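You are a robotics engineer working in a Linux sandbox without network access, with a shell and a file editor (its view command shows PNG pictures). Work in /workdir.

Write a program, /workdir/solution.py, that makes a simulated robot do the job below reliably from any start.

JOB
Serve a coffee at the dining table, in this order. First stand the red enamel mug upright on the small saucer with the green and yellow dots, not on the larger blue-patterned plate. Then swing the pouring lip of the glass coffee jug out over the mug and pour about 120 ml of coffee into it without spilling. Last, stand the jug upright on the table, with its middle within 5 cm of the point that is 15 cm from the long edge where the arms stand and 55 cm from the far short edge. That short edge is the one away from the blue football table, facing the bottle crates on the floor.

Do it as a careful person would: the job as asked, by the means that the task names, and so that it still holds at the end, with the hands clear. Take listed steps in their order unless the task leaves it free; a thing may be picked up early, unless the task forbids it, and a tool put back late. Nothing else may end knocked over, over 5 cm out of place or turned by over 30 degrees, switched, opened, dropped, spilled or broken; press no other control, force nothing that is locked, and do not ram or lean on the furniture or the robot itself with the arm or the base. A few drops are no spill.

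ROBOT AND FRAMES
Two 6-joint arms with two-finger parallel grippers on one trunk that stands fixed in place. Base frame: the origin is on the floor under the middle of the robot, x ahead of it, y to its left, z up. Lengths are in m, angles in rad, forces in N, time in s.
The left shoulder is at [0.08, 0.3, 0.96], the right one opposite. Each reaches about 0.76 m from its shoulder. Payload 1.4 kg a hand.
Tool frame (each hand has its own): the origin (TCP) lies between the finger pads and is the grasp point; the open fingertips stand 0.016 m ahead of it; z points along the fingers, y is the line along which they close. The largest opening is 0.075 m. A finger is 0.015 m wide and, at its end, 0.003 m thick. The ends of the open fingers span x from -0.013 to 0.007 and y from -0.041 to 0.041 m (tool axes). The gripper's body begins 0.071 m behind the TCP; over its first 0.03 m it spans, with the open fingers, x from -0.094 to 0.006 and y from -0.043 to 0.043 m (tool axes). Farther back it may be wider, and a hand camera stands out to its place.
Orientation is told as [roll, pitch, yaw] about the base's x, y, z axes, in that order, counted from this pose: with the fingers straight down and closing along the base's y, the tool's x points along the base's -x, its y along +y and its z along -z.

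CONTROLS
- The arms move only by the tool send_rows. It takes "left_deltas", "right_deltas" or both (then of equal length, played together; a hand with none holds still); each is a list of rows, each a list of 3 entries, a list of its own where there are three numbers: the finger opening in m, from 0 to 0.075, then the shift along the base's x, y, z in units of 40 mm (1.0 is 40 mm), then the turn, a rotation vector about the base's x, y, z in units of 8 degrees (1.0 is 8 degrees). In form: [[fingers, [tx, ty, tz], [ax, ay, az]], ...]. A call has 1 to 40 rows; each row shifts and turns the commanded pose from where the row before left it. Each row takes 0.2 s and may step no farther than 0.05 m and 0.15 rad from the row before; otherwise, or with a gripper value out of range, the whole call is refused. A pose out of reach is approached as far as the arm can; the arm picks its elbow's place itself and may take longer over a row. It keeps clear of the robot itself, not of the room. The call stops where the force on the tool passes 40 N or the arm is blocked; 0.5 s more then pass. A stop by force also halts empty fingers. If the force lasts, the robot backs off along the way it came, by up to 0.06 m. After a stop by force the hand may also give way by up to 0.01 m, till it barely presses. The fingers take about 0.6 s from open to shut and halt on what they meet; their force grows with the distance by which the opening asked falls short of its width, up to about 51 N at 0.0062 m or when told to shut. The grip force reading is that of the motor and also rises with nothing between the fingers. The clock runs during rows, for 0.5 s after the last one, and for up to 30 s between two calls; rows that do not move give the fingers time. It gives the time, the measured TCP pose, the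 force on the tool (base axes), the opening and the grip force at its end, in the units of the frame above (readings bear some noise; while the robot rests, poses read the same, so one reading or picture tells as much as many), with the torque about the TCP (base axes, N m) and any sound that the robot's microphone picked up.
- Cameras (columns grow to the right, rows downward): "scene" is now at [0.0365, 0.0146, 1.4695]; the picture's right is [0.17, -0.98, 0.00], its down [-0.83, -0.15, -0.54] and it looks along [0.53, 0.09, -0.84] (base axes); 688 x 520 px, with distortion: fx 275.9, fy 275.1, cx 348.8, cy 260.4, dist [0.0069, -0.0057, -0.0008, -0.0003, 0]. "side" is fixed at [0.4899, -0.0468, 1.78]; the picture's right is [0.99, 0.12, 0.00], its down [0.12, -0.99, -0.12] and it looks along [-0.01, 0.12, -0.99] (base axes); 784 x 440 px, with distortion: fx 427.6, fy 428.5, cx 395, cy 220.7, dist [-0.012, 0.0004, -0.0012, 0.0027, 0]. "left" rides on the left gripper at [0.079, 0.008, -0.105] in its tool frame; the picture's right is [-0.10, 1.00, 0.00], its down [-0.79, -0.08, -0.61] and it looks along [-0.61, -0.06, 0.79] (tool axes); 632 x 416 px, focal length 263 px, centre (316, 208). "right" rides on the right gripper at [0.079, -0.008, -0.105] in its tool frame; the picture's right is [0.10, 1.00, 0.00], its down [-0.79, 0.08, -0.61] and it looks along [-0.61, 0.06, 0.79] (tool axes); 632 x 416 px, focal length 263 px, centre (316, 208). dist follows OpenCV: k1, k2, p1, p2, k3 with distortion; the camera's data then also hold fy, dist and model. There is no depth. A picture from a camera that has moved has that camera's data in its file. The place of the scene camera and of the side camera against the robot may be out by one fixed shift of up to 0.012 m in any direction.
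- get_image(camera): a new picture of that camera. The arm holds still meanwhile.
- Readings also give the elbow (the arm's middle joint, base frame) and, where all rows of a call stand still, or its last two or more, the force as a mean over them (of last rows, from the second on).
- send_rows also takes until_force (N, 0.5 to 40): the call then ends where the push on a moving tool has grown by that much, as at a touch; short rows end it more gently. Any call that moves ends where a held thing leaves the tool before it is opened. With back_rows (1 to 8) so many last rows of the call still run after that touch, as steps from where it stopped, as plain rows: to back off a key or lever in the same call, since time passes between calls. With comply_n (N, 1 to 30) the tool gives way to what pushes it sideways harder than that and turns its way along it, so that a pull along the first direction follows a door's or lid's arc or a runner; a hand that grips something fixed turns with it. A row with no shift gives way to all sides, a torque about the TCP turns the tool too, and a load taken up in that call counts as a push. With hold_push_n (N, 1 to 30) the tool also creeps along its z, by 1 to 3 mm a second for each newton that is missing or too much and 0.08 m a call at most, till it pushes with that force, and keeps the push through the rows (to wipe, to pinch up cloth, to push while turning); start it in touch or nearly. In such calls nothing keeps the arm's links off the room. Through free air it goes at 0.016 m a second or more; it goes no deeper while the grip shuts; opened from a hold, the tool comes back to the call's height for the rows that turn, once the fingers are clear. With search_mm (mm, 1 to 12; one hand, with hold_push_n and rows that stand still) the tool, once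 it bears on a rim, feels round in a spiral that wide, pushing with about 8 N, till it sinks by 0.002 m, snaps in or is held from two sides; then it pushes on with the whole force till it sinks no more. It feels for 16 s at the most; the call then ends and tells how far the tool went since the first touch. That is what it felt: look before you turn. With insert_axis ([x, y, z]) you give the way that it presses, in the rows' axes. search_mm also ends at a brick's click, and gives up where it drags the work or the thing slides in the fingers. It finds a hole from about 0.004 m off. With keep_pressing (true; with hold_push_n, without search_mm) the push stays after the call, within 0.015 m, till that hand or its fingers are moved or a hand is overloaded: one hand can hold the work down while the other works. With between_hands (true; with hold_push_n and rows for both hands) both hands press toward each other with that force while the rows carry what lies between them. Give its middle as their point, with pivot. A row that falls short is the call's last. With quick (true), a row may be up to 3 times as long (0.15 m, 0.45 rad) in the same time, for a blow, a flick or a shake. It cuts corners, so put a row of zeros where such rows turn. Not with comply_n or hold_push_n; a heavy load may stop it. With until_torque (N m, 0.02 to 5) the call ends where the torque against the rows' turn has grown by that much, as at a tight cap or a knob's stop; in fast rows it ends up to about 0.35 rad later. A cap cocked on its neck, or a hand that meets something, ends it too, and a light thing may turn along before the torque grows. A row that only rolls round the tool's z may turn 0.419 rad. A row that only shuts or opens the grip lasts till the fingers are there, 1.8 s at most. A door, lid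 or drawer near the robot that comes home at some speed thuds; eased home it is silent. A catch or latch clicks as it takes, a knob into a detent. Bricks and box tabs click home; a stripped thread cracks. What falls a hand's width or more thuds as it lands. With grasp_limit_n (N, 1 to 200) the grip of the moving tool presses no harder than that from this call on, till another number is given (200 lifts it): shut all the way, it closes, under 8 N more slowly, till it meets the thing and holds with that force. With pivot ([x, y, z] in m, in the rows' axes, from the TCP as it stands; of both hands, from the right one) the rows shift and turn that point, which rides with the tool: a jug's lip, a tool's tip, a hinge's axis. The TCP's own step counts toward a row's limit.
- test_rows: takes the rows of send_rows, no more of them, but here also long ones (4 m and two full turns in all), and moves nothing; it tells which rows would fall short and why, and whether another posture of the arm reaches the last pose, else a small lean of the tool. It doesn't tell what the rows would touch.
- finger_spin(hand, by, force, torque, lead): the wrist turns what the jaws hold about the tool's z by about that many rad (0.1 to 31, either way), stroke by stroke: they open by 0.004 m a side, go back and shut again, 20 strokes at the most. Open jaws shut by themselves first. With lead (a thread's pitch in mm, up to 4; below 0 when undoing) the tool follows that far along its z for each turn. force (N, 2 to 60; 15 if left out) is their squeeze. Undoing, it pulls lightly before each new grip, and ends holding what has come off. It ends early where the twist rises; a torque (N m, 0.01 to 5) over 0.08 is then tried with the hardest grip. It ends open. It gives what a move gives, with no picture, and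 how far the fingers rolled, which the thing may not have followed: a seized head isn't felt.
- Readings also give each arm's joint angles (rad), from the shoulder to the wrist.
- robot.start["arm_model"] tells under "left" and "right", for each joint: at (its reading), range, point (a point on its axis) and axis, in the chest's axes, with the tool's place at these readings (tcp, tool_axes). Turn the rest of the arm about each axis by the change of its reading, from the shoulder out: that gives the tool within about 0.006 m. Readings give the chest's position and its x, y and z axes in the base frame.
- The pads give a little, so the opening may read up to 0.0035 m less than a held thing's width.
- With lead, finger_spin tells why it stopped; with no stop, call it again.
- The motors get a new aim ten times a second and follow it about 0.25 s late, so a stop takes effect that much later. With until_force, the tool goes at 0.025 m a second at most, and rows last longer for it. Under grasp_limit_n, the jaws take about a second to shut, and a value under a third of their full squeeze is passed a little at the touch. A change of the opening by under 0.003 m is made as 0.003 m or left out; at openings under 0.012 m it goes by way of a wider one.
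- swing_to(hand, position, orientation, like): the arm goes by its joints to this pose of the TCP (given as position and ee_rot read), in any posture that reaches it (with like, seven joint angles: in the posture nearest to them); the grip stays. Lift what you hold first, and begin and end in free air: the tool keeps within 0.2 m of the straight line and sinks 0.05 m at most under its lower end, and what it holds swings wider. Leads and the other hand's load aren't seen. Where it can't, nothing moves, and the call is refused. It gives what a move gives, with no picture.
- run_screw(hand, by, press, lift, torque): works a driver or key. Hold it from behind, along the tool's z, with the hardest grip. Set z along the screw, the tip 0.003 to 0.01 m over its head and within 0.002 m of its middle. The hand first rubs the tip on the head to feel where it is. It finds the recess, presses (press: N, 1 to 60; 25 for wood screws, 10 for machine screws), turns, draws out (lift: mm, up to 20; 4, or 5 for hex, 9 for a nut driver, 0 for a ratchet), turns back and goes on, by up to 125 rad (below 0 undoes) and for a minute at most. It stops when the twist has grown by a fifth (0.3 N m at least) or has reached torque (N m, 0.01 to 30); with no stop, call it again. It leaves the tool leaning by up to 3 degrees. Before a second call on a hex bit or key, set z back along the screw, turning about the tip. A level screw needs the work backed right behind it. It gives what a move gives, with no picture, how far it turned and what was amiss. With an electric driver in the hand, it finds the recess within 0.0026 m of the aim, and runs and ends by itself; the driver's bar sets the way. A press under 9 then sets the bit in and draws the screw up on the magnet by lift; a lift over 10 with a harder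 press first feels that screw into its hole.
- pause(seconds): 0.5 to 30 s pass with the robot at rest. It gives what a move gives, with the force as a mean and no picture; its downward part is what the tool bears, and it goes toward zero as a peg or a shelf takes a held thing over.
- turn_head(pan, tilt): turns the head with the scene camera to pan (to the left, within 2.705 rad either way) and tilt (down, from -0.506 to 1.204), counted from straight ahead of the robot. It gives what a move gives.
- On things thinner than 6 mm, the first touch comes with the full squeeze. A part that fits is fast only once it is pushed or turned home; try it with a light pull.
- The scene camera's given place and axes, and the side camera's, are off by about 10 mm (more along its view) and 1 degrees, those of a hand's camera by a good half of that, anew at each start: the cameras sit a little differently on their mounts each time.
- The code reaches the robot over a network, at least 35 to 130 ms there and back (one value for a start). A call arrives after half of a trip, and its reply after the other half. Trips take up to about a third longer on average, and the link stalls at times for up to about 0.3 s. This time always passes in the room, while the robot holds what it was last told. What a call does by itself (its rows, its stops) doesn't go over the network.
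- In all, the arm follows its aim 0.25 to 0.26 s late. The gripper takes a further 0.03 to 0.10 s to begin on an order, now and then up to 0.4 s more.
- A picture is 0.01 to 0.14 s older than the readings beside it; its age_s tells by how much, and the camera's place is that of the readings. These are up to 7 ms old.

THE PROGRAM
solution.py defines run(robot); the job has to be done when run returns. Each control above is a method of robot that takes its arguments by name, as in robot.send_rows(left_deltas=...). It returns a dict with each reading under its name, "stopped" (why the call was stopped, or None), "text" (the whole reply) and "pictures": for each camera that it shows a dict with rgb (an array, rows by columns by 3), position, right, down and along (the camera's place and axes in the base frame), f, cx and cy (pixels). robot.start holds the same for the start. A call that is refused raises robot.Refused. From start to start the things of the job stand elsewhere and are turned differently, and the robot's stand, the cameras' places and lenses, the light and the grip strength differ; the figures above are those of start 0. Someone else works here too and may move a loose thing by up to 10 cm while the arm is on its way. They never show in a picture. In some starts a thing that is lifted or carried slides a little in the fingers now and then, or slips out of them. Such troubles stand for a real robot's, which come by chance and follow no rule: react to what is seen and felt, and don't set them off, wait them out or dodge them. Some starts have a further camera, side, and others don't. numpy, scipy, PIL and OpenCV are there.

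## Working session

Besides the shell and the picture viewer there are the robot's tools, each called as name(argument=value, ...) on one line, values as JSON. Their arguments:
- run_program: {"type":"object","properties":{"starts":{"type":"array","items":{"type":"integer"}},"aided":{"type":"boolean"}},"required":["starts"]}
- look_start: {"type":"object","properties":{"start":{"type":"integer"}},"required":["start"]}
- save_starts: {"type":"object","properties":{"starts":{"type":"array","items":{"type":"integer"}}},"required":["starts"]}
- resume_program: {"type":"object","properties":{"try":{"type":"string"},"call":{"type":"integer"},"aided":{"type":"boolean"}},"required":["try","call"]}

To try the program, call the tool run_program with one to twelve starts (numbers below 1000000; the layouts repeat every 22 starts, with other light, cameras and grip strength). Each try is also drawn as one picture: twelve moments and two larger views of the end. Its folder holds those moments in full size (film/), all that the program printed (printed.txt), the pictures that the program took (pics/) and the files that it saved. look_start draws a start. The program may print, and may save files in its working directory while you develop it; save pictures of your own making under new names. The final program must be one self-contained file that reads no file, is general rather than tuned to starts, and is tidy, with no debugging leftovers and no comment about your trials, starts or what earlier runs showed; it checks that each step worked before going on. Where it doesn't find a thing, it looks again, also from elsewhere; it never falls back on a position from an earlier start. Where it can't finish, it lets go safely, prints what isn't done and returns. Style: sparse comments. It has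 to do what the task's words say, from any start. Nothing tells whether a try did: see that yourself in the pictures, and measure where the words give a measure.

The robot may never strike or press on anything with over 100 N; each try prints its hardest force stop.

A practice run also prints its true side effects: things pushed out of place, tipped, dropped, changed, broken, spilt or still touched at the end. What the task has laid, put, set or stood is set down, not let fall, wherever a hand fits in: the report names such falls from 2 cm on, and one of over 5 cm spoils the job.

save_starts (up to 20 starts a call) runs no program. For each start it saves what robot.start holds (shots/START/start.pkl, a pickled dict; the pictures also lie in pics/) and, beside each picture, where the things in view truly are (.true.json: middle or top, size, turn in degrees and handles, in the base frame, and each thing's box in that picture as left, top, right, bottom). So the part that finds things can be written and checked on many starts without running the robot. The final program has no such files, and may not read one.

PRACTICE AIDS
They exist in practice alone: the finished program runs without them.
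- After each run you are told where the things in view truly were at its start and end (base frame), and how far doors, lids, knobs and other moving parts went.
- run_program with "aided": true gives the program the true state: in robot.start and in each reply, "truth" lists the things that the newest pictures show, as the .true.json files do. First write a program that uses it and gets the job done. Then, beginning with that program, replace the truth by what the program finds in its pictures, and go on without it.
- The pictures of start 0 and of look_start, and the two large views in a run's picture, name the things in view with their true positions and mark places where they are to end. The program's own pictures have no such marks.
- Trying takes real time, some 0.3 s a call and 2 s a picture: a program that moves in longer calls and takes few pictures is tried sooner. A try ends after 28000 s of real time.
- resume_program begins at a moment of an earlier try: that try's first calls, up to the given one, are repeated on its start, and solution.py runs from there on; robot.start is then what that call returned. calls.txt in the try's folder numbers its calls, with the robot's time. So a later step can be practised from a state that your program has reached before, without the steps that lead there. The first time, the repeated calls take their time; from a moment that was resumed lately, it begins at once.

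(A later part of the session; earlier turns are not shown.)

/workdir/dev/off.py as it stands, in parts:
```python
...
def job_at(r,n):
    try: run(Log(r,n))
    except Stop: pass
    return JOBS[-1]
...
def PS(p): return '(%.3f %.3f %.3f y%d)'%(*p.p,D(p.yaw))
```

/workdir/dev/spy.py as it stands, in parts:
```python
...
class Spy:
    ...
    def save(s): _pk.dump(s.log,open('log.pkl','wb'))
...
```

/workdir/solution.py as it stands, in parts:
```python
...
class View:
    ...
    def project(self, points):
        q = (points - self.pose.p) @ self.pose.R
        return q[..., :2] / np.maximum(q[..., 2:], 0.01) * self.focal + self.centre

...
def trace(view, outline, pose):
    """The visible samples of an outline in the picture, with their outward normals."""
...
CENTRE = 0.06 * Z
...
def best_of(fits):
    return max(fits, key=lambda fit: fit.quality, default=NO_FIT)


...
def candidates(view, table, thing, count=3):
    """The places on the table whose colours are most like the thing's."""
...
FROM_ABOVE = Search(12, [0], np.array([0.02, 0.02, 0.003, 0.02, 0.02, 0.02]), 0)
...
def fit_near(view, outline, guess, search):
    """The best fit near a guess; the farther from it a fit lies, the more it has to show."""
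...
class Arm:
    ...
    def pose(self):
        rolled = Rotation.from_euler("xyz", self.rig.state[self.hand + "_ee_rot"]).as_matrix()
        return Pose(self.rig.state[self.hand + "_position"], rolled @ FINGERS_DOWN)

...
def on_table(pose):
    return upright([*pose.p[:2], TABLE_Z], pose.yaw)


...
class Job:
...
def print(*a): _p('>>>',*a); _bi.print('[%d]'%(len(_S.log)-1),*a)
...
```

run_program(starts=[39,67,71,86,88,89,92,109,151,55,271210,43], aided=true)

```text
start 39: the program ran to its end; ended at 210 s after 107 calls; force stops 0; side effects: none; picture: runs/096_start39/film.png
truly, at the start (base frame, m): enamel mug middle [0.6, 0.158, 0.799], turned -132.0 degrees; painted saucer middle [0.527, -0.032, 0.772], turned -119.0 degrees; coffee jug middle [0.501, -0.272, 0.812], turned 103.0 degrees; dining table top [0.85, -0.2, 0.76], turned 0.0 degrees; blue-rimmed glass middle [0.675, 0.42, 0.818], turned 10.0 degrees; four-six domino middle [0.573, -0.575, 0.765], turned 146.0 degrees; six-six domino middle [0.652, -0.564, 0.765], turned -169.0 degrees; green chilli sauce bottle middle [0.747, 0.13, 0.837], turned -90.0 degrees; palm basket middle [0.747, -0.1, 0.796], turned 0.0 degrees; tostada middle [0.747, -0.1, 0.783], turned 180.0 degrees; tostada middle [0.747, -0.1, 0.779], turned 0.0 degrees; tostada middle [0.747, -0.1, 0.771], turned -144.0 degrees; blank-one domino middle [0.578, -0.656, 0.765], turned -111.0 degrees; blank-two domino middle [0.735, -0.568, 0.765], turned 143.0 degrees
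truly, at the end (base frame, m): enamel mug middle [0.504, -0.036, 0.807], turned -176.0 degrees; painted saucer middle [0.527, -0.032, 0.772], turned -119.0 degrees; coffee jug middle [0.584, -0.391, 0.812], turned 0.0 degrees; dining table top [0.85, -0.2, 0.76], turned 0.0 degrees; four-six domino middle [0.573, -0.575, 0.765], turned 146.0 degrees
[15] the mug has been moved
[107] END cpu 37 ml [0, 67] 120

start 67: the program ran to its end; ended at 390 s after 197 calls; force stops 0; side effects: none; picture: runs/096_start67/film.png
truly, at the start (base frame, m): enamel mug middle [0.534, 0.272, 0.799], turned 64.0 degrees; painted saucer middle [0.551, 0.085, 0.772], turned -96.0 degrees; coffee jug middle [0.558, -0.121, 0.812], turned -1.0 degrees; dining table top [0.9, -0.05, 0.76], turned 0.0 degrees; four-six domino middle [0.623, -0.425, 0.765], turned 146.0 degrees; blank-one domino middle [0.628, -0.506, 0.765], turned -111.0 degrees; six-six domino middle [0.702, -0.414, 0.765], turned -169.0 degrees; one-three domino middle [0.71, -0.498, 0.765], turned 95.0 degrees; green chilli sauce bottle middle [0.781, 0.28, 0.837], turned -90.0 degrees; one-two domino middle [0.636, -0.586, 0.765], turned 72.0 degrees; blank-two domino middle [0.785, -0.418, 0.765], turned 143.0 degrees; blue-rimmed glass middle [0.725, 0.57, 0.818], turned 10.0 degrees; two-five domino middle [0.713, -0.583, 0.765], turned 116.0 degrees
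truly, at the end (base frame, m): enamel mug middle [0.566, 0.077, 0.807], turned -1.0 degrees; painted saucer middle [0.551, 0.085, 0.772], turned -96.0 degrees; coffee jug middle [0.611, -0.221, 0.812], turned -68.0 degrees; dining table top [0.9, -0.05, 0.76], turned 0.0 degrees
[197] END cpu 69 ml [0, 86] 118

start 71: the program ran to its end; ended at 232 s after 116 calls; force stops 0; side effects: none; picture: runs/096_start71/film.png
truly, at the start (base frame, m): enamel mug middle [0.539, 0.303, 0.799], turned -49.0 degrees; painted saucer middle [0.556, 0.112, 0.772], turned -117.0 degrees; coffee jug middle [0.627, -0.161, 0.812], turned 55.0 degrees; dining table top [0.9, -0.05, 0.76], turned 0.0 degrees; four-six domino middle [0.623, -0.425, 0.765], turned 146.0 degrees; blank-one domino middle [0.628, -0.506, 0.765], turned -111.0 degrees; six-six domino middle [0.702, -0.414, 0.765], turned -169.0 degrees; one-two domino middle [0.636, -0.586, 0.765], turned 72.0 degrees; blank-two domino middle [0.785, -0.418, 0.765], turned 143.0 degrees; blue-rimmed glass middle [0.725, 0.57, 0.818], turned 10.0 degrees; two-five domino middle [0.713, -0.583, 0.765], turned 116.0 degrees; two-six domino middle [0.625, -0.668, 0.765], turned 58.0 degrees
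truly, at the end (base frame, m): enamel mug middle [0.57, 0.107, 0.807], turned -6.0 degrees; painted saucer middle [0.556, 0.112, 0.772], turned -117.0 degrees; coffee jug middle [0.607, -0.203, 0.812], turned -164.0 degrees; dining table top [0.9, -0.05, 0.76], turned 0.0 degrees
[116] END cpu 38 ml [0, 64] 122

start 86: the program ran to its end; ended at 268 s after 133 calls; force stops 0; side effects: none; picture: runs/096_start86/film.png
truly, at the start (base frame, m): enamel mug middle [0.522, -0.006, 0.799], turned -1.0 degrees; painted saucer middle [0.486, -0.161, 0.772], turned 69.0 degrees; coffee jug middle [0.467, -0.447, 0.812], turned 173.0 degrees; dining table top [0.8, -0.2, 0.76], turned 0.0 degrees; blue-rimmed glass middle [0.625, 0.42, 0.818], turned 10.0 degrees; four-six domino middle [0.523, -0.575, 0.765], turned 146.0 degrees; six-six domino middle [0.602, -0.564, 0.765], turned -169.0 degrees; blank-one domino middle [0.528, -0.656, 0.765], turned -111.0 degrees; blank-two domino middle [0.685, -0.568, 0.765], turned 143.0 degrees; citronella candle middle [0.8, 0.25, 0.802], turned 0.0 degrees; palm basket middle [0.8, -0.239, 0.796], turned 0.0 degrees; tostada middle [0.8, -0.239, 0.783], turned -180.0 degrees; tostada middle [0.8, -0.239, 0.779], turned 0.0 degrees; tostada middle [0.8, -0.239, 0.771], turned -144.0 degrees; one-three domino middle [0.61, -0.648, 0.765], turned 95.0 degrees
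truly, at the end (base frame, m): enamel mug middle [0.496, -0.16, 0.807], turned 12.0 degrees; painted saucer middle [0.486, -0.161, 0.772], turned 69.0 degrees; coffee jug middle [0.53, -0.383, 0.812], turned -9.0 degrees; dining table top [0.8, -0.2, 0.76], turned 0.0 degrees; four-six domino middle [0.523, -0.575, 0.765], turned 146.0 degrees; blank-one domino middle [0.528, -0.656, 0.765], turned -111.0 degrees
[133] END cpu 49 ml [0, 92] 126

start 88: the program ran to its end; ended at 150 s after 76 calls; force stops 0; side effects: none; picture: runs/096_start88/film.png
truly, at the start (base frame, m): enamel mug middle [0.479, 0.267, 0.799], turned -42.0 degrees; painted saucer middle [0.509, 0.034, 0.772], turned -30.0 degrees; coffee jug middle [0.663, -0.167, 0.812], turned -56.0 degrees; dining table top [0.813, 0.177, 0.76], turned 45.0 degrees; green chilli sauce bottle middle [0.558, 0.388, 0.837], turned -45.0 degrees; citronella candle middle [0.495, 0.495, 0.802], turned 45.0 degrees; blue-rimmed glass middle [0.251, 0.491, 0.818], turned 55.0 degrees; palm basket middle [0.721, 0.226, 0.796], turned 45.0 degrees; tostada middle [0.721, 0.225, 0.783], turned -135.0 degrees; tostada middle [0.72, 0.225, 0.779], turned 45.0 degrees; tostada middle [0.72, 0.226, 0.771], turned -99.0 degrees
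truly, at the end (base frame, m): enamel mug middle [0.522, 0.039, 0.807], turned 39.0 degrees; painted saucer middle [0.509, 0.034, 0.772], turned -30.0 degrees; coffee jug middle [0.735, -0.153, 0.812], turned -21.0 degrees; dining table top [0.813, 0.177, 0.76], turned 45.0 degrees; blue-rimmed glass middle [0.251, 0.491, 0.818], turned 55.0 degrees; citronella candle middle [0.495, 0.495, 0.802], turned 45.0 degrees; green chilli sauce bottle middle [0.558, 0.388, 0.837], turned -45.0 degrees; blue-rimmed glass middle [0.499, 0.739, 0.818], turned -136.0 degrees
[76] END cpu 29 ml [0, 62] 116

start 89: the program ran to its end; ended at 251 s after 136 calls; force stops 0; side effects: none; picture: runs/096_start89/film.png
truly, at the start (base frame, m): enamel mug middle [0.534, 0.272, 0.799], turned 64.0 degrees; painted saucer middle [0.551, 0.085, 0.772], turned -96.0 degrees; coffee jug middle [0.558, -0.121, 0.812], turned -1.0 degrees; dining table top [0.9, -0.05, 0.76], turned 0.0 degrees; four-six domino middle [0.623, -0.425, 0.765], turned 146.0 degrees; blank-one domino middle [0.628, -0.506, 0.765], turned -111.0 degrees; six-six domino middle [0.702, -0.414, 0.765], turned -169.0 degrees; one-three domino middle [0.71, -0.498, 0.765], turned 95.0 degrees; green chilli sauce bottle middle [0.781, 0.28, 0.837], turned -90.0 degrees; one-two domino middle [0.636, -0.586, 0.765], turned 72.0 degrees; blank-two domino middle [0.785, -0.418, 0.765], turned 143.0 degrees; blue-rimmed glass middle [0.725, 0.57, 0.818], turned 10.0 degrees; two-five domino middle [0.713, -0.583, 0.765], turned 116.0 degrees
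truly, at the end (base frame, m): enamel mug middle [0.566, 0.077, 0.807], turned 0.0 degrees; painted saucer middle [0.551, 0.085, 0.772], turned -96.0 degrees; coffee jug middle [0.629, -0.235, 0.812], turned 27.0 degrees; dining table top [0.9, -0.05, 0.76], turned 0.0 degrees
[55] the right arm stopped: stopped in row 12 (right hand): the held thing left the tool; the commanded pose is now the measured one
[75] the grip on the jug is not sound
[136] END cpu 48 ml [0, 59] 123

start 92: the program ran to its end; ended at 237 s after 117 calls; force stops 0; side effects: none; picture: runs/096_start92/film.png
truly, at the start (base frame, m): enamel mug middle [0.631, 0.414, 0.799], turned -62.0 degrees; painted saucer middle [0.533, 0.186, 0.772], turned -159.0 degrees; coffee jug middle [0.682, -0.104, 0.812], turned 77.0 degrees; dining table top [0.85, 0.0, 0.76], turned 0.0 degrees; four-six domino middle [0.573, -0.375, 0.765], turned 146.0 degrees; blank-one domino middle [0.578, -0.456, 0.765], turned -111.0 degrees; six-six domino middle [0.652, -0.364, 0.765], turned -169.0 degrees; one-three domino middle [0.66, -0.448, 0.765], turned 95.0 degrees; one-two domino middle [0.586, -0.536, 0.765], turned 72.0 degrees; blank-two domino middle [0.735, -0.368, 0.765], turned 143.0 degrees; two-five domino middle [0.663, -0.533, 0.765], turned 116.0 degrees; two-six domino middle [0.575, -0.618, 0.765], turned 58.0 degrees; three-four domino middle [0.736, -0.45, 0.765], turned 100.0 degrees; blue-rimmed glass middle [0.675, 0.62, 0.818], turned 10.0 degrees; blank-three domino middle [0.735, -0.527, 0.765], turned 155.0 degrees; three-three domino middle [0.814, -0.367, 0.765], turned 149.0 degrees
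truly, at the end (base frame, m): enamel mug middle [0.548, 0.177, 0.807], turned -2.0 degrees; painted saucer middle [0.533, 0.186, 0.772], turned -159.0 degrees; coffee jug middle [0.566, -0.162, 0.812], turned -150.0 degrees; dining table top [0.85, 0.0, 0.76], turned 0.0 degrees; blank-one domino middle [0.578, -0.456, 0.765], turned -111.0 degrees; four-six domino middle [0.573, -0.375, 0.765], turned 146.0 degrees; one-two domino middle [0.586, -0.536, 0.765], turned 72.0 degrees; two-six domino middle [0.575, -0.618, 0.765], turned 58.0 degrees
[59] the right arm stopped: stopped in row 29 (right hand): the held thing left the tool; the commanded pose is now the measured one
[117] END cpu 40 ml [0, 73] 122

start 109: the program ran to its end; ended at 258 s after 126 calls; force stops 0; side effects: none; picture: runs/096_start109/film.png
truly, at the start (base frame, m): enamel mug middle [0.607, 0.286, 0.799], turned -71.0 degrees; painted saucer middle [0.546, 0.055, 0.772], turned -82.0 degrees; coffee jug middle [0.594, -0.184, 0.812], turned -28.0 degrees; dining table top [0.9, -0.05, 0.76], turned 0.0 degrees; four-six domino middle [0.623, -0.425, 0.765], turned 146.0 degrees; blank-one domino middle [0.628, -0.506, 0.765], turned -111.0 degrees; six-six domino middle [0.702, -0.414, 0.765], turned -169.0 degrees; one-three domino middle [0.71, -0.498, 0.765], turned 95.0 degrees; one-two domino middle [0.636, -0.586, 0.765], turned 72.0 degrees; green chilli sauce bottle middle [0.808, 0.28, 0.837], turned -90.0 degrees; blank-two domino middle [0.785, -0.418, 0.765], turned 143.0 degrees; blue-rimmed glass middle [0.725, 0.57, 0.818], turned 10.0 degrees; two-five domino middle [0.713, -0.583, 0.765], turned 116.0 degrees; two-six domino middle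 [0.625, -0.668, 0.765], turned 58.0 degrees
truly, at the end (base frame, m): enamel mug middle [0.561, 0.044, 0.807], turned -23.0 degrees; painted saucer middle [0.546, 0.055, 0.772], turned -82.0 degrees; coffee jug middle [0.642, -0.216, 0.812], turned 35.0 degrees; dining table top [0.9, -0.05, 0.76], turned 0.0 degrees
[18] the mug is not where it was expected
[126] END cpu 47 ml [0, 66] 115

start 151: the program ran to its end; ended at 201 s after 105 calls; force stops 0; side effects: none; picture: runs/096_start151/film.png
truly, at the start (base frame, m): enamel mug middle [0.585, 0.147, 0.799], turned -97.0 degrees; painted saucer middle [0.459, -0.161, 0.772], turned -123.0 degrees; coffee jug middle [0.57, -0.466, 0.812], turned -3.0 degrees; dining table top [0.8, -0.35, 0.76], turned 0.0 degrees; blue-rimmed glass middle [0.625, 0.27, 0.818], turned 10.0 degrees; palm basket middle [0.8, -0.195, 0.796], turned 0.0 degrees; tostada middle [0.8, -0.195, 0.783], turned -180.0 degrees; tostada middle [0.8, -0.195, 0.779], turned 0.0 degrees
truly, at the end (base frame, m): enamel mug middle [0.435, -0.167, 0.807], turned -177.0 degrees; painted saucer middle [0.459, -0.161, 0.772], turned -123.0 degrees; coffee jug middle [0.511, -0.528, 0.812], turned -29.0 degrees; dining table top [0.8, -0.35, 0.76], turned 0.0 degrees
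[105] END cpu 36 ml [0, 26, 99] 121

start 55: the program ran to its end; ended at 241 s after 159 calls; force stops 0; side effects: none; picture: runs/096_start55/film.png
truly, at the start (base frame, m): enamel mug middle [0.478, 0.275, 0.799], turned -18.0 degrees; painted saucer middle [0.426, 0.092, 0.772], turned -125.0 degrees; coffee jug middle [0.622, -0.169, 0.812], turned 140.0 degrees; dining table top [0.742, 0.177, 0.76], turned 45.0 degrees; green chilli sauce bottle middle [0.558, 0.361, 0.837], turned -45.0 degrees; citronella candle middle [0.424, 0.495, 0.802], turned 45.0 degrees; blue-rimmed glass middle [0.18, 0.491, 0.818], turned 55.0 degrees; palm basket middle [0.721, 0.199, 0.796], turned 45.0 degrees; tostada middle [0.721, 0.198, 0.783], turned -135.0 degrees; tostada middle [0.72, 0.198, 0.779], turned 45.0 degrees; tostada middle [0.72, 0.199, 0.771], turned -99.0 degrees; painted plate middle [0.622, 0.651, 0.772], turned 120.0 degrees; four-six domino middle [0.812, -0.284, 0.765], turned -169.0 degrees; blue-rimmed glass middle [0.428, 0.739, 0.818], turned -136.0 degrees
truly, at the end (base frame, m): enamel mug middle [0.439, 0.097, 0.807], turned 35.0 degrees; painted saucer middle [0.426, 0.092, 0.772], turned -125.0 degrees; coffee jug middle [0.557, -0.122, 0.812], turned 24.0 degrees; dining table top [0.742, 0.177, 0.76], turned 45.0 degrees; blue-rimmed glass middle [0.18, 0.491, 0.818], turned 55.0 degrees; citronella candle middle [0.424, 0.495, 0.802], turned 45.0 degrees; blue-rimmed glass middle [0.428, 0.739, 0.818], turned -136.0 degrees; green chilli sauce bottle middle [0.558, 0.361, 0.837], turned -45.0 degrees
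[69] the jug is not to be seen on the table
[79] the jug is not to be seen on the table
[89] the jug is not to be seen on the table
[99] the jug is not to be seen on the table
[109] the jug is not to be seen on the table
[119] the jug is not to be seen on the table
[129] the jug is not to be seen on the table
[139] the jug is not to be seen on the table
[149] the jug is not to be seen on the table
[159] the jug is not to be seen on the table
[159] Not done: the coffee is not poured
[159] Not done: the jug is not in its place
[159] END cpu 63 ml [] 0

start 271210: the program ran to its end; ended at 229 s after 117 calls; force stops 0; side effects: none; picture: runs/096_start271210/film.png
truly, at the start (base frame, m): enamel mug middle [0.551, 0.201, 0.799], turned 127.0 degrees; painted saucer middle [0.559, -0.03, 0.772], turned 180.0 degrees; coffee jug middle [0.592, -0.32, 0.812], turned -178.0 degrees; dining table top [0.9, -0.15, 0.76], turned 0.0 degrees; four-six domino middle [0.623, -0.525, 0.765], turned 146.0 degrees; blue-rimmed glass middle [0.725, 0.47, 0.818], turned 10.0 degrees; six-six domino middle [0.702, -0.514, 0.765], turned -169.0 degrees; blank-one domino middle [0.628, -0.606, 0.765], turned -111.0 degrees; one-three domino middle [0.71, -0.598, 0.765], turned 95.0 degrees
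truly, at the end (base frame, m): enamel mug middle [0.539, -0.037, 0.807], turned 176.0 degrees; painted saucer middle [0.559, -0.03, 0.772], turned 180.0 degrees; coffee jug middle [0.622, -0.318, 0.812], turned -69.0 degrees; dining table top [0.9, -0.15, 0.76], turned 0.0 degrees
[58] the right arm stopped: stopped in row 20 (right hand): the held thing left the tool; the commanded pose is now the measured one
[117] END cpu 39 ml [0, 82] 126

start 43: the program ran to its end; ended at 200 s after 103 calls; force stops 0; side effects: none; picture: runs/096_start43/film.png
truly, at the start (base frame, m): enamel mug middle [0.607, 0.286, 0.799], turned -71.0 degrees; painted saucer middle [0.546, 0.055, 0.772], turned -82.0 degrees; coffee jug middle [0.594, -0.184, 0.812], turned -28.0 degrees; dining table top [0.9, -0.05, 0.76], turned 0.0 degrees; blank-one domino middle [0.628, -0.506, 0.765], turned -111.0 degrees; six-six domino middle [0.702, -0.414, 0.765], turned -169.0 degrees; one-two domino middle [0.636, -0.586, 0.765], turned 72.0 degrees; green chilli sauce bottle middle [0.808, 0.28, 0.837], turned -90.0 degrees; blank-two domino middle [0.785, -0.418, 0.765], turned 143.0 degrees; blue-rimmed glass middle [0.725, 0.57, 0.818], turned 10.0 degrees; two-five domino middle [0.713, -0.583, 0.765], turned 116.0 degrees; two-six domino middle [0.625, -0.668, 0.765], turned 58.0 degrees
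truly, at the end (base frame, m): enamel mug middle [0.558, 0.032, 0.807], turned -15.0 degrees; painted saucer middle [0.545, 0.045, 0.772], turned -81.0 degrees; coffee jug middle [0.627, -0.223, 0.812], turned -73.0 degrees; dining table top [0.9, -0.05, 0.76], turned 0.0 degrees
[103] END cpu 34 ml [0, 90] 121
```

```bash
cd /workdir && grep -h REGAIN runs/096*/trace.txt; sed -n 1,40p runs/096_start55/trace.txt | cut -c1-190; echo; sed -n 4,22p runs/096_start43/trace.txt | cut -c1-190; ls runs/096_start55/pics | grep scene.png | head -8; sed -n 513,727p solution.py
```

```text
[67 117s] REGAIN right True [-12 -10 -35] [-0.  0. -0.]
[5 4s] mount left q0.92
[10 9s] mount right q0.78
[12 11s] table (0.738 0.150 0.760 y46 t0) q0.38
[13 11s] survey mug(0.442 0.266 0.760 y-18 t0) saucer(0.403 0.076 0.760 y0 t0) jug(0.594 -0.206 0.760 y-129 t0) goal [ 0.673 -0.162] depth 43.1
[13 11s] shift mug left cost 0.3 dip 50 head -30 -> (0.403 0.076 0.768 y42 t0) True
[15 19s]   see mug q0.66 [20 16  0] y5 t1.1
[19 24s]   see mug q0.61 [ 0  1 -1] y0 t1.1
[22 27s]   see mug q0.59 [ 0 -1  0] y0 t1.0
[24 29s]   see mug q0.50 [0 0 0] y0 t1.0
[26 31s]   see mug q0.51 [-2  3  1] y1 t1.0
[26 31s] took mug left w 0.0053 off [ 4 -4  0] [ 2.  0. -1.] offset [17 20  1]
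[27 37s] carried left w 0.0053 err [0 0 3] [-1. -0. -0.] gap 6 F [-2.4, 4.0, -1.4]
[29 43s]   see mug q0.67 [ 2  3 -8] y0 t3.4
[29 43s]   see saucer q0.72 [23  7  2] y0 t0.9 [-3 15 42]
[34 49s]   see mug q0.71 [0 1 0] y0 t0.6
[34 49s]   see saucer q0.76 [0 0 0] y0 t0.8 [0 1 6]
[41 65s] survey mug(0.412 0.074 0.768 y33 t0) saucer(0.402 0.076 0.760 y0 t0) jug(0.593 -0.205 0.760 y-129 t0) goal [ 0.673 -0.162] depth 44.1
[41 65s] plan right cost 0.9 az 75 dip 14
[41 65s] shift jug right cost 3.2 dip 48 head 56 -> (0.528 -0.100 0.760 y110 t0) True
[43 74s]   see jug q0.58 [13 11 -2] y0 t2.3
[43 74s] rocked -10
[47 79s]   see jug q0.50 [0 3 0] y0 t2.0
[50 82s]   see jug q0.57 [0 2 0] y0 t1.7
[54 87s]   see jug q0.50 [ 0 -1 -1] y0 t2.6
[56 89s]   see jug q0.62 [ 2 -4  1] y8 t1.7
[56 89s] took jug right w 0.0086 off [-1 -4  0] [-3. 10. -5.] offset [15 10 -3]
[59 103s] carried right w 0.0398 err [ -1  -2 -10] [-0.  1. -1.] gap 10 F [0.6, -0.5, -1.4]
[69 119s] >>> the jug is not to be seen on the table
[79 132s] >>> the jug is not to be seen on the table
[89 146s] >>> the jug is not to be seen on the table
[99 159s] >>> the jug is not to be seen on the table
[109 173s] >>> the jug is not to be seen on the table
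[119 186s] >>> the jug is not to be seen on the table
[129 200s] >>> the jug is not to be seen on the table
[139 213s] >>> the jug is not to be seen on the table
[149 227s] >>> the jug is not to be seen on the table
[159 240s] >>> the jug is not to be seen on the table
[159 240s] >>> Not done: the coffee is not poured
[159 240s] >>> Not done: the jug is not in its place
[159 240s] >>> END cpu 63 ml [] 0

[13 11s] survey mug(0.595 0.301 0.760 y-72 t0) saucer(0.533 0.053 0.760 y0 t0) jug(0.597 -0.161 0.760 y63 t0) goal [ 0.624 -0.218] depth 45.5
[13 11s] shift mug left cost 0.4 dip 50 head -70 -> (0.533 0.053 0.768 y-12 t0) True
[15 20s]   see mug q0.63 [11 10  1] y-3 t4.4
[19 25s]   see mug q0.56 [ 1 -2  1] y0 t4.4
[23 29s]   see mug q0.57 [-1 -4  0] y0 t4.1
[26 32s]   see mug q0.47 [ 0 -1  0] y0 t4.0
[28 34s]   see mug q0.39 [-3  4  2] y-3 t4.5
[28 34s] took mug left w 0.0061 off [ 7  2 -4] [-1.  2.  3.] offset [8 7 4]
[29 41s] carried left w 0.0022 err [2 0 8] [-1. -1. -0.] gap 4 F [2.3, -2.4, 0.5]
[31 47s]   see mug q0.62 [12 23 -6] y0 t3.8
[31 47s]   see saucer q0.66 [20 -3 39] y0 t6.0 [ 3 33 15]
[35 53s]   see mug q0.57 [ 3 -2 -1] y0 t4.6
[35 53s]   see saucer q0.77 [ 0  1 -1] y0 t5.8 [ 2 -3  9]
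[42 70s] survey mug(0.539 0.035 0.768 y-15 t0) saucer(0.530 0.044 0.760 y0 t0) jug(0.598 -0.161 0.760 y63 t0) goal [ 0.624 -0.218] depth 44.5
[42 70s] plan right cost 3.8 az 63 dip 7
[42 70s] shift jug right cost 2.0 dip 56 head 3 -> (0.598 -0.161 0.760 y110 t0) True
[44 79s]   see jug q0.50 [19 16 13] y2 t4.7
[48 84s]   see jug q0.54 [-1 -5 -1] y-1 t4.6
[52 89s]   see jug q0.63 [-2 -1 -2] y0 t4.3
000_scene.png
014_scene.png
015_scene.png
052_scene.png
077_scene.png
079_scene.png
081_scene.png
083_scene.png


# Likenesses take the logarithms of red, green and blue, less those of the table's wood.
def like_wood(r, g, b):
    return soft(abs(g - 0.55 * r - 0.45 * b), 0.06, 0.015) * soft(abs(r - b), 0.7, 0.4) * soft(r, -0.9, -0.5)


def like_enamel(r, g, b):
    return soft(r - 1.5 * g + 0.5 * b, 0.2, 0.45)


def like_china(r, g, b):
    return soft(b - r, 0.2, 0.4) * soft(b, 0.3, 0.55)


def like_dots(r, g, b):
    return soft(g - 0.45 * r - 0.55 * b, 0.02, 0.1) * soft(g, -0.2, 0.1)


def like_coffee(r, g, b):
    return soft(r, -0.3, -0.8) * soft(r - g, 0.15, 0.0)


class Thing:
    """What a thing looks like, the balls that hold it (body first), and where it was last seen.

    Its wall is pinched at the radius and height `pinch`, where it leans inward by `lean`.
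    """
    handle, pose, plain = None, None, 0.5

    def outline(self, eye):
        return np.vstack([self.body(eye), self.handle(eye)]) if self.handle else self.body(eye)


class Mug(Thing):
    name, body, handle = "mug", staticmethod(mug_body), staticmethod(mug_handle)
    weight, pinch, lean = 1.8, (0.038, 0.064), rad(-2)
    balls = np.array([[0, 0, 0.025, 0.045], [0, 0, 0.058, 0.045], [0.055, 0, 0.042, 0.028]])
    probes = [(like_enamel, np.vstack([ring(0.028, 0.012), ring(0.028, 0.04), ring(0.025, 0.07)]), 1.0),
              (like_enamel, ring(0.085, 0.04, 12), -1.0)]


class Saucer(Thing):
    name, body, plain = "saucer", staticmethod(saucer_body), 0.38
    balls = np.array([[*point, 0.025] for point in ring(0.058, 0.005, 10)])
    probes = [(like_china, ring(0.062, 0.016, 16), 0.6), (like_china, ring(0.095, 0.02, 16), -0.8),
              (like_dots, np.vstack([ring(0.012, 0.008, 6), ring(0.024, 0.008), ring(0.037, 0.008, 11)]), 0.6)]


class Jug(Thing):
    name, body, handle = "jug", staticmethod(jug_body), staticmethod(jug_handle)
    weight, pinch, lean = 8.2, (0.048, 0.088), rad(13)
    balls = np.array([[0, 0, 0.04, 0.058], [0, 0, 0.075, 0.058], [-0.085, 0, 0.088, 0.026], [-0.1, 0, 0.045, 0.02]])
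    probes = [(like_coffee, np.vstack([ring(0.04, 0.012), ring(0.03, 0.03), ring(0.05, 0.094, 12)]), 1.0),
              (like_coffee, ring(0.1, 0.05, 12), -1.0)]


def top_grid(pitch):
    x, y = (np.arange(pitch - half, half, pitch) for half in TABLE_HALF)
    return np.stack(np.broadcast_arrays(x[:, None], y, 0.0), -1).reshape(-1, 3)


def tones(view, table):
    logs, spots = np.log(view.rgb + 8), view.project(table(top_grid(0.03)))
    if view.shows(spots).sum() < 10:
        return np.zeros((3,) + logs.shape[:2], np.float32)
    return np.moveaxis(logs - np.median(view.colours(spots[view.shows(spots)], logs), 0), -1, 0)


def probe(view, image, points):
    pixels = view.project(points)
    return view.colours(pixels, image) * view.shows(pixels)


def step_strength(inner, outer):
    """How plainly wood gives way to something else, at each of several distances from an edge."""
    return soft(norm(inner - outer), 0.2, 1.2).min(0)


def rough_table(view, tone, wood, colour):
    """The top's direction from its planks; its place from its edges and its two near legs."""
    r, g, b = tone
    cells = np.stack(np.broadcast_arrays(*np.ogrid[-0.7:0.7:0.005, -1.3:1.3:0.005], 0.0), -1)
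    middle = cells[70:210, 160:360] + TABLE_AHEAD
    slope = np.gradient(view.colours(view.project(middle), g))
    doubled = (slope[0] + 1j * slope[1]) ** 2 * cv2.erode(probe(view, wood, middle), np.ones((3, 3)))
    frame = upright(TABLE_AHEAD, np.angle((doubled / (abs(doubled) + 0.001)).sum()) / 2)

    pixels = view.project(frame(cells))
    flat, woody, shown = view.colours(pixels, colour), view.colours(pixels, wood), view.shows(pixels)
    score, half = 0, np.rint(TABLE_HALF / 0.005).astype(int)
    for axis, sign in ((0, -1), (0, 1), (1, -1), (1, 1)):
        inner, outer = (np.array([np.roll(flat, s * sign * k, axis) for k in (1, 2, 4)]) for s in (1, -1))
        edge = step_strength(inner, outer) * np.roll(woody, 4 * sign, axis) * np.roll(shown, -4 * sign, axis)
        length, play = np.ones((2, 2), int)
        length[axis], play[1 - axis] = 2 * half[1 - axis], 7
        side = cv2.blur(cv2.dilate(edge, np.ones(play[::-1])), length.tolist(), borderType=cv2.BORDER_CONSTANT)
        score = score + np.roll(side, -sign * half[axis], axis)
    dark = soft(g, -0.2, -0.9) * soft(r - b, -0.4, -0.2)
    legs = sum(probe(view, dark, frame(cells - depth * Z)) for depth in (0.4, 0.52, 0.64)) / 3
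    legs -= np.maximum(np.roll(legs, 30, 1), np.roll(legs, -30, 1))
    for sign in (-1, 1):
        score += 0.5 * np.roll(legs.clip(0), np.rint(TABLE_LEG * [1, sign] / 0.005).astype(int), (0, 1))
    inside = (abs(cells[..., :2]) < [0.28, 0.58]).all(-1)
    return frame @ Pose(cells[inside][score[inside].argmax()])


def find_table(view):
    """The table top as a rectangle of colour steps. It also levels the camera's pose."""
    r, g, b = tone = tones(view, Pose(TABLE_AHEAD))
    wood = cv2.blur(like_wood(r, g, b), (5, 5))
    colour = cv2.medianBlur(np.dstack([(g - 0.55 * r - 0.45 * b) / 0.05, g / 0.2, (r - b) / 0.25]), 3)
    start = rough_table(view, tone, wood, colour)
    corners = np.r_[TABLE_HALF, 0] * [[-1, -1, 0], [1, -1, 0], [1, 1, 0], [-1, 1, 0], [-1, -1, 0]]
    edge, onward = np.hstack([line(a, b, 50) for a, b in zip(corners, corners[1:])])

    def placed(v):
        table = upright(start.p + v[..., :3] * [1, 1, 0], start.yaw + v[..., 5])
        return table, (table + v[..., :3] * Z).turned(turn(v[..., 3:] * [1, 1, 0]), view.pose.p)

    spread, dice = np.array([0.03, 0.03, 0.012, 0.012, 0.012, 0.025]), np.random.default_rng(0)
    best = spread * dice.normal(size=(40, 6))
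    for blur in np.geomspace(0.012, 0.001, 16):
        tries = dice.multivariate_normal(best.mean(0), 1.6 * np.cov(best.T), 240)
        offsets = np.multiply.outer(np.outer([1, -1], blur + np.array([0.003, 0.009, 0.017])), np.cross(Z, onward))
        pixels = view.project(placed(tries)[1][:, None]((edge + offsets)[:, :, None]))
        seen = view.shows(pixels).all((0, 1)) * view.colours(pixels[0, -1], wood)
        steps = np.array([[view.colours(line_of_pixels, colour) for line_of_pixels in side] for side in pixels])
        merit = (step_strength(*steps) * seen).mean(-1)
        best = tries[np.argsort(0.003 * norm(tries / spread) ** 2 - merit)[:40]]
    table, seen = placed(best.mean(0))
    view.pose = table @ seen.inverse @ view.pose
    return Fit(table, np.median(merit))


def candidates(view, table, thing, count=3):
    """The places on the table whose colours are most like the thing's."""
    places, colours = table(top_grid(0.01)), tones(view, table)
    score = sum(weight * probe(view, like(*colours), places[:, None] + points).mean(1)
                for like, points, weight in thing.probes)
    found = []
    while len(found) < count and score.max() > 0.3:
        best = places[score.argmax()]
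        found.append(Fit(Pose(best), score.max()))
        score[norm(places - best) < 0.06] = 0
    return found


def contrast(view, outline, pose):
    seen = trace(view, outline, pose)
    if not len(seen.points):
        return 0.0
    inner, outer = (view.colours(seen.pixels + s * seen.normals) for s in (-1.5, 1.5))
    return np.clip((shade(inner, seen.tints) - shade(outer, seen.tints)) / (outer.mean(1) + 25), -0.3, 0.3).sum()


def with_handle(view, thing, pose):
    """The pose turned about its own axis to where the handle shows best."""
    if not thing.handle:
        return pose
    turns = [pose @ upright(0 * Z, yaw) for yaw in rad(np.arange(0, 360, 3))]
    return max(turns, key=lambda turned: contrast(view, thing.handle, turned))


# How far to search in pixels and in yaw, the shift and turn to expect, and how often to shake a poor fit loose.
Search = namedtuple("Search", "window yaws spread shakes")
FROM_ABOVE = Search(12, [0], np.array([0.02, 0.02, 0.003, 0.02, 0.02, 0.02]), 0)
ASKEW = Search(12, [0], np.array([0.02, 0.02, 0.004, 0.25, 0.25, 0.25]), 0)
FIRST_LOOK = Search(90, [0, -0.09, 0.09], np.array([0.03, 0.03, 0.03, 0.06, 0.06, 0.12]), 30)
NEXT_LOOK = Search(22, [0], np.array([0.006, 0.006, 0.006, 0.04, 0.04, 0.04]), 20)
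JUST_GRIPPED = Search(22, [0, -0.12, 0.12], np.array([0.006, 0.006, 0.006, 0.04, 0.04, 0.1]), 20)
IN_OTHER_HAND = Search(50, [0], np.array([0.015, 0.015, 0.015, 0.06, 0.06, 0.12]), 30)


def fit_near(view, outline, guess, search):
    """The best fit near a guess; the farther from it a fit lies, the more it has to show."""
    def judged(start):
        fit = refine([view], outline, start, search.spread, prior=Pose(start.p, guess.R))
        if not fit.pose:
            return fit
        change = np.r_[fit.pose(CENTRE) - guess(CENTRE), turn_vector(fit.pose.R @ guess.R.T)] / search.spread
        return Fit(fit.pose, fit.quality - min(0.015 * change @ change, 0.12))

    ranges = np.arange(-3, 4) * search.window / 4000
    starts = [start for yaw in search.yaws
              for start in sweep(view, outline, guess @ upright(0 * Z, yaw), search.window, ranges, 5)]
    best, dice = best_of(map(judged, [guess, *starts])), np.random.default_rng(0)
    for _ in range(search.shakes):
        if best.pose and best.quality < 0.58:
            centre, (shift, twist) = best.pose(CENTRE), dice.normal(size=(2, 3))
            shaken = best.pose.turned(turn(twist * search.spread[3:]), centre) + 0.002 * shift
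            best = best_of([best, judged(shaken + 0.04 * dice.normal() * (centre - view.pose.p))])
    return best


def mug_askew(view, place):
    """The best fit of a mug that leans on something or lies on its side. One that shows its mouth is surer."""
    tilt, axis = combinations(rad([20, 45, 88]), rad(np.arange(0, 360, 40)))
    poses = Pose(R=turn(level(axis), tilt)) @ Pose(-MIDDLE)
    poses.p[:, 2] = MUG_BORE * sin(tilt)
    fits = [fit_near(view, mug_body, pose + place, ASKEW) for pose in poses]
    return best_of([Fit(pose, quality - 0.12 * (pose.inverse(view.pose.p)[2] < 0.2)) for pose, quality in fits if pose])


def coffee_in_jug(view, pose):
    """The height of the coffee, from the far edge of its surface."""
    def surface(z):
        radius = np.interp(z, [0.01, 0.04, 0.05, 0.086], [0.0488, 0.0559, 0.0555, 0.047])
        return lambda eye: stroke(*arc(radius, z, heading(eye) + pi, 1.1, 30), -Z, DARK)

    heights = np.arange(0.02, 0.075, 0.0005)
    steps = np.array([contrast(view, surface(z), pose) for z in heights])
    return np.average(heights, weights=(steps - 0.7 * steps.max()).clip(1e-9))
```

View /workdir/runs/096_start55/film.png

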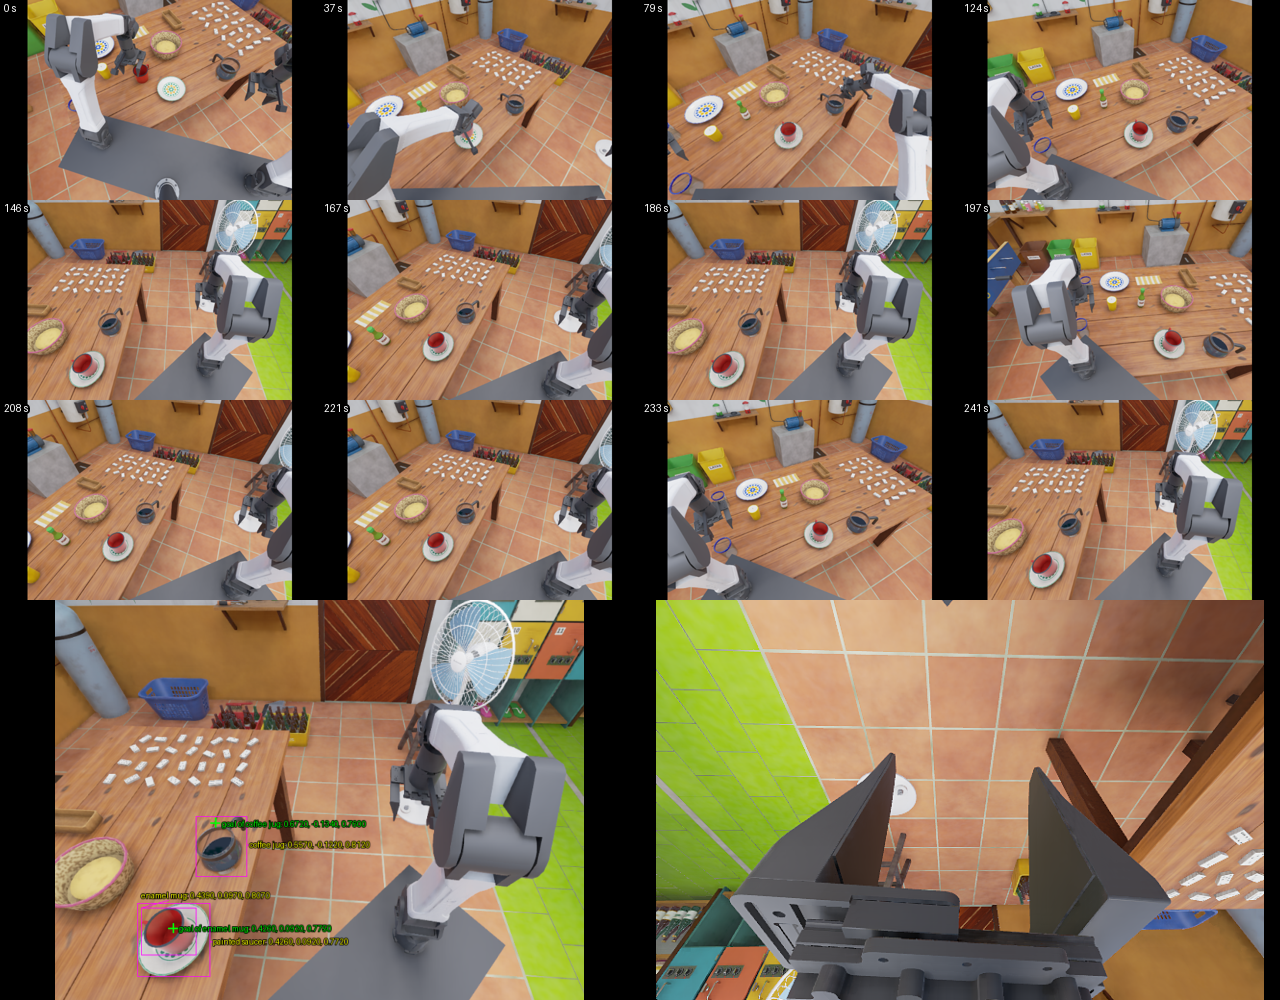

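```bash
cd /workdir && grep -l REGAIN runs/096*/trace.txt | xargs -I{} sh -c "grep -B14 -A3 REGAIN {} | cut -c1-200"; cat > /tmp/j55.py <<'EOF'
exec(open('dev/off.py').read())
from PIL import Image
_sp=Job.spot; V=[]
def spot(s,view,thing):
    if thing is s.jug:
        c=candidates(view,s.table,thing); g=[f.pose for f in c]+([on_table(thing.pose)] if thing.pose else [])
        fs=[fit_near(view,thing.body,x,FROM_ABOVE) for x in g]
        print(s.rig.robot._i,[round(f.quality,2) for f in c],[(PS(f.pose),round(f.quality,2)) if f.pose else None for f in fs]); V.append((view,best_of(fs)))
    return _sp(s,view,thing)
Job.spot=spot
job_at('runs/096_start55',72)
T=[]
for v,f in V[1:5]:
    c=v.project(f.pose(CENTRE)); x0,y0=int(c[0])-40,int(c[1])-40; z=6
    im=cv2.resize(v.rgb[y0:y0+80,x0:x0+80].astype(np.uint8),None,fx=z,fy=z,interpolation=cv2.INTER_CUBIC); a=im.copy()
    for u in trace(v,jug_body,f.pose).pixels: cv2.circle(im,tuple(int(t) for t in (u-[x0,y0]+.5)*z),1,(0,255,0),-1)
    T.append(np.vstack([a,im]))
Image.fromarray(np.hstack(T[:3])).save('v/a.png')
EOF
python /tmp/j55.py; sed -n 286,411p solution.py
```

```text
[37 58s]   see saucer q0.68 [ 5 15 23] y0 t4.0 [-4  3 46]
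[41 62s]   see mug q0.69 [-1  1  0] y0 t3.2
[41 62s]   see saucer q0.77 [0 0 0] y0 t4.2 [4 0 9]
[48 78s] survey mug(0.533 -0.051 0.768 y-177 t0) saucer(0.524 -0.047 0.760 y0 t0) jug(0.480 -0.294 0.760 y-165 t0) goal [ 0.587 -0.391] depth 45.1
[48 78s] plan right cost 3.0 az 60 dip 7
[48 78s] shift jug right cost 5.2 dip 48 head 70 -> (0.601 -0.453 0.760 y80 t0) True
[50 86s]   see jug q0.55 [ 2 10  1] y0 t3.5
[54 91s]   see jug q0.48 [-1  3  3] y0 t3.5
[58 96s]   see jug q0.42 [-1  1  0] y0 t3.7
[61 98s]   see jug q0.44 [-1  2  0] y0 t3.9
[63 100s]   see jug q0.42 [ 0 -4 -1] y-5 t4.1
[63 100s] took jug right w 0.006 off [-1  1  1] [-1.  0.  5.] offset [-1 12  4]
[65 111s] !! [('right', "row 1 (row 1: the arm can't take that pose from this posture; short by 0.0 m and 0.087 rad)")]
[66 114s] carried right w 0.0365 err [-13  -9 -42] [0. 0. 0.] gap 45 F [8.1, -2.3, 0.1]
[67 117s] REGAIN right True [-12 -10 -35] [-0.  0. -0.]
[68 117s] survey mug(0.533 -0.051 0.768 y-177 t0) saucer(0.524 -0.047 0.760 y0 t0) jug(0.620 -0.444 0.760 y99 t0) goal [ 0.587 -0.391] depth 43.0
[68 117s] plan right cost 2.7 az 60 dip 7
[70 126s]   see jug q0.58 [-12  12   3] y0 t4.0
13 [np.float32(0.67), np.float32(0.44), np.float32(0.35)] [('(0.594 -0.206 0.762 y0)', np.float64(0.58)), ('(1.213 0.274 0.761 y0)', np.float64(0.13)), ('(1.010 -0.583 0.760 y0)', np.float64(0.14))]
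41 [np.float32(0.67), np.float32(0.45), np.float32(0.35)] [('(0.594 -0.206 0.762 y0)', np.float64(0.58)), ('(1.211 0.274 0.761 y0)', np.float64(0.12)), ('(1.010 -0.583 0.760 y0)', np.float64(0.14)), ('(0.593 -0.205 0.763 y-129)', np.float64(0.58))]
61 [np.float32(0.68), np.float32(0.44), np.float32(0.41)] [('(0.533 -0.114 0.762 y0)', np.float64(0.45)), ('(1.212 0.274 0.761 y0)', np.float64(0.13)), ('(0.517 -0.109 0.780 y0)', 0.45), ('(0.532 -0.113 0.763 y110)', np.float64(0.45))]
63 [np.float32(0.68), np.float32(0.67), np.float32(0.49)] [('(0.541 -0.120 0.763 y0)', np.float64(0.43)), ('(0.094 0.301 0.760 y0)', np.float64(0.05)), ('(0.098 0.251 0.760 y0)', np.float64(0.04)), ('(0.541 -0.115 0.762 y110)', np.float64(0.42))]
65 [np.float32(0.66), np.float32(0.45), np.float32(0.42)] [('(0.525 -0.104 0.762 y0)', np.float64(0.47)), ('(1.195 0.259 0.760 y0)', np.float64(0.13)), ('(1.015 -0.604 0.766 y0)', np.float64(0.24)), ('(0.525 -0.104 0.762 y110)', np.float64(0.47))]
67 [np.float32(0.64), np.float32(0.5), np.float32(0.5)] [('(0.553 -0.126 0.761 y0)', np.float64(0.38)), ('(-0.044 0.357 0.760 y0)', np.float64(0.08)), ('(0.101 0.296 0.760 y0)', np.float64(0.04)), ('(0.510 -0.107 0.759 y110)', np.float64(0.26))]
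69 [np.float32(0.66), np.float32(0.44), np.float32(0.32)] [('(0.522 -0.094 0.762 y0)', np.float64(0.47)), ('(1.002 -0.612 0.760 y0)', np.float64(0.32)), ('(1.276 -0.341 0.796 y0)', 0.2), ('(0.522 -0.094 0.762 y110)', np.float64(0.47))]
the jug is not to be seen on the table
71 [np.float32(0.68), np.float32(0.44), np.float32(0.42)] [('(0.533 -0.114 0.761 y0)', np.float64(0.45)), ('(1.212 0.274 0.761 y0)', np.float64(0.12)), ('(0.517 -0.109 0.780 y0)', 0.44), ('(0.533 -0.113 0.762 y110)', np.float64(0.45))]

def stroke(points, tangents, inward, tint):
    return np.stack(np.broadcast_arrays(points, tangents, inward, np.array(tint)), 1)


def line(a, b, count):
    a, b = np.array(a, float), np.array(b, float)
    return a + (np.arange(count)[:, None] + 0.5) / count * (b - a), np.tile(unit(b - a), (count, 1))


def arc(radius, z, middle, half, count):
    angles = middle + half * (2 * (np.arange(count) + 0.5) / count - 1)
    return radius * level(angles) + z * Z, level(angles + pi / 2)


def ring(radius, z, count=8):
    return arc(radius, z, 0, pi, count)[0]


def hoop(radius, z, middle, half, count, side, tint):
    """An arc of the edge of a level surface, which lies outside it (side 1) or inside it (side -1)."""
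    points, tangents = arc(radius, z, middle, half, count)
    return stroke(points, tangents, side * np.cross(tangents, Z), tint)


def tube(axis, tangents, radius, eye, tint):
    """Both flanks of a rod as seen from the eye."""
    sight = eye - axis
    square = sight - tangents * (sight * tangents).sum(1)[:, None]
    k = np.minimum(radius / norm(square), 0.9)[:, None]
    across, toward = unit(np.cross(tangents, square)), unit(square)
    radius = np.reshape(radius, (-1, 1))
    flanks = [s * across * np.sqrt(1 - k * k) + toward * k for s in (1, -1)]
    return np.vstack([stroke(axis + radius * out, tangents, -out, tint) for out in flanks])


Trace = namedtuple("Trace", "points pixels normals tints")


def trace(view, outline, pose):
    """The visible samples of an outline in the picture, with their outward normals."""
    samples = outline(pose.inverse(view.pose.p))
    points = pose(samples[:, 0])
    pixels = view.project(points)
    onward, inward = (view.project(points + 1e-4 * samples[:, i] @ pose.R.T) - pixels for i in (1, 2))
    normals = unit(onward[:, ::-1] * [1, -1])
    normals *= -np.sign((normals * inward).sum(1))[:, None]
    keep = view.shows(pixels)
    return Trace(samples[keep, 0], pixels[keep], normals[keep], samples[keep, 3])


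def find_edges(view, seen, reach):
    """For each sample, the best edge along its normal, and how far to trust it."""
    steps = np.arange(-reach - 1.5, reach + 1.6, 0.5)
    spots = seen.pixels[:, None] + steps[:, None] * seen.normals[:, None]
    aside = seen.normals[:, None, ::-1] * [1, -1]
    rgb = sum(view.colours(spots + s * aside) for s in (-1.2, 0, 1.2)) / 3
    value = shade(rgb, seen.tints[:, None]) / (rgb.mean((1, 2))[:, None] + 25)
    drop, steps = value[:, :-4] - value[:, 4:], steps[2:-2]
    peak = (drop[:, 1:-1] >= drop[:, :-2]) & (drop[:, 1:-1] > drop[:, 2:])
    merit = peak * np.minimum(drop[:, 1:-1], 0.3) * np.exp(-0.4 * (steps[1:-1] / reach) ** 2)
    best, row = merit.argmax(1) + 1, np.arange(len(drop))
    a, b, c = (drop[row, best + i] for i in (-1, 0, 1))
    offset = steps[best] + 0.25 * np.clip((a - c) / np.minimum(a - 2 * b + c, -1e-6), -1, 1)
    return seen.pixels + offset[:, None] * seen.normals, np.clip((merit.max(1) - 0.03) / 0.08, 0, 1)


Fit = namedtuple("Fit", "pose quality")
NO_FIT = Fit(None, 0.0)
CENTRE = 0.06 * Z


def refine(views, outline, guess, spread, reaches=(6, 4, 3, 2, 2), pivot=CENTRE, prior=None):
    """Pull an outline onto the pictures' edges; spread bounds the shift and the turn about the pivot."""
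    pose, prior, stiff = guess, prior or guess, 1 / np.asarray(spread) ** 2
    for reach in reaches:
        traces = [(view, trace(view, outline, pose)) for view in views]
        found = [(view, seen, *find_edges(view, seen, reach)) for view, seen in traces if len(seen.points) > 11]
        if not found:
            return NO_FIT
        for _ in range(4):
            rows, misses, middle = [], [], pose(pivot)
            for view, seen, edges, _ in found:
                points = pose(seen.points)
                q = view.pose.inverse(points)
                scaled = seen.normals * view.focal / q[:, 2:]
                slope = np.c_[scaled, -(scaled * q[:, :2]).sum(1) / q[:, 2]] @ view.pose.R.T
                rows.append(np.c_[slope, np.cross(points - middle, slope)])
                misses.append(((edges - view.project(points)) * seen.normals).sum(1))
            rows, miss, trust = np.vstack(rows), np.concatenate(misses), np.concatenate([f[3] for f in found])
            weight = trust / (1 + (miss / (0.3 * reach)) ** 2)
            drift = np.r_[middle - prior(pivot), turn_vector(pose.R @ prior.R.T)]
            step = np.linalg.solve((rows.T * weight) @ rows + np.diag(stiff), rows.T @ (weight * miss) - stiff * drift)
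            pose = pose.turned(turn(step[3:]), middle) + step[:3]
    return Fit(pose, float((trust * np.exp(-0.5 * (miss / 0.9) ** 2)).sum() / (len(miss) + 8)))


def sweep(view, outline, guess, window, ranges, count, pivot=CENTRE):
    """The likeliest poses near a guess, by sliding its outline over the picture at several ranges."""
    pad, tries = window + 6, []
    image = cv2.copyMakeBorder(cv2.GaussianBlur(view.rgb, (0, 0), 1.0), *[pad] * 4, cv2.BORDER_REPLICATE)
    image /= cv2.blur(image.mean(2), (15, 15))[..., None] + 25
    planes, sight = {}, guess(pivot) - view.pose.p
    for extra in ranges:
        pose = guess + extra * unit(sight)
        seen = trace(view, outline, pose)
        if len(seen.points) < 12:
            continue
        score = np.zeros((2 * window + 1,) * 2, np.float32)
        for pixel, normal, tint in zip(seen.pixels, seen.normals, map(tuple, seen.tints)):
            if tint not in planes:
                planes[tint] = shade(image, np.array(tint))
            inner, outer = (planes[tint][v:v + len(score), u:u + len(score)]
                            for u, v in np.rint(pixel + 6 + np.outer([-2, 2], normal)).astype(int))
            score += np.clip(inner - outer, -0.1, 0.25)
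        for v, u in np.argwhere((score == cv2.dilate(score, np.ones((7, 7)))) & (score > 0.6 * score.max())):
            aim = view.ray(view.project(pose(pivot)) + [u - window, v - window])
            moved = pose.turned(between(sight, aim), view.pose.p)
            tries.append((score[v, u] / (len(seen.points) + 8), moved))
    return [pose for _, pose in sorted(tries, key=lambda t: -t[0])[:count]]


def best_of(fits):
    return max(fits, key=lambda fit: fit.quality, default=NO_FIT)
```

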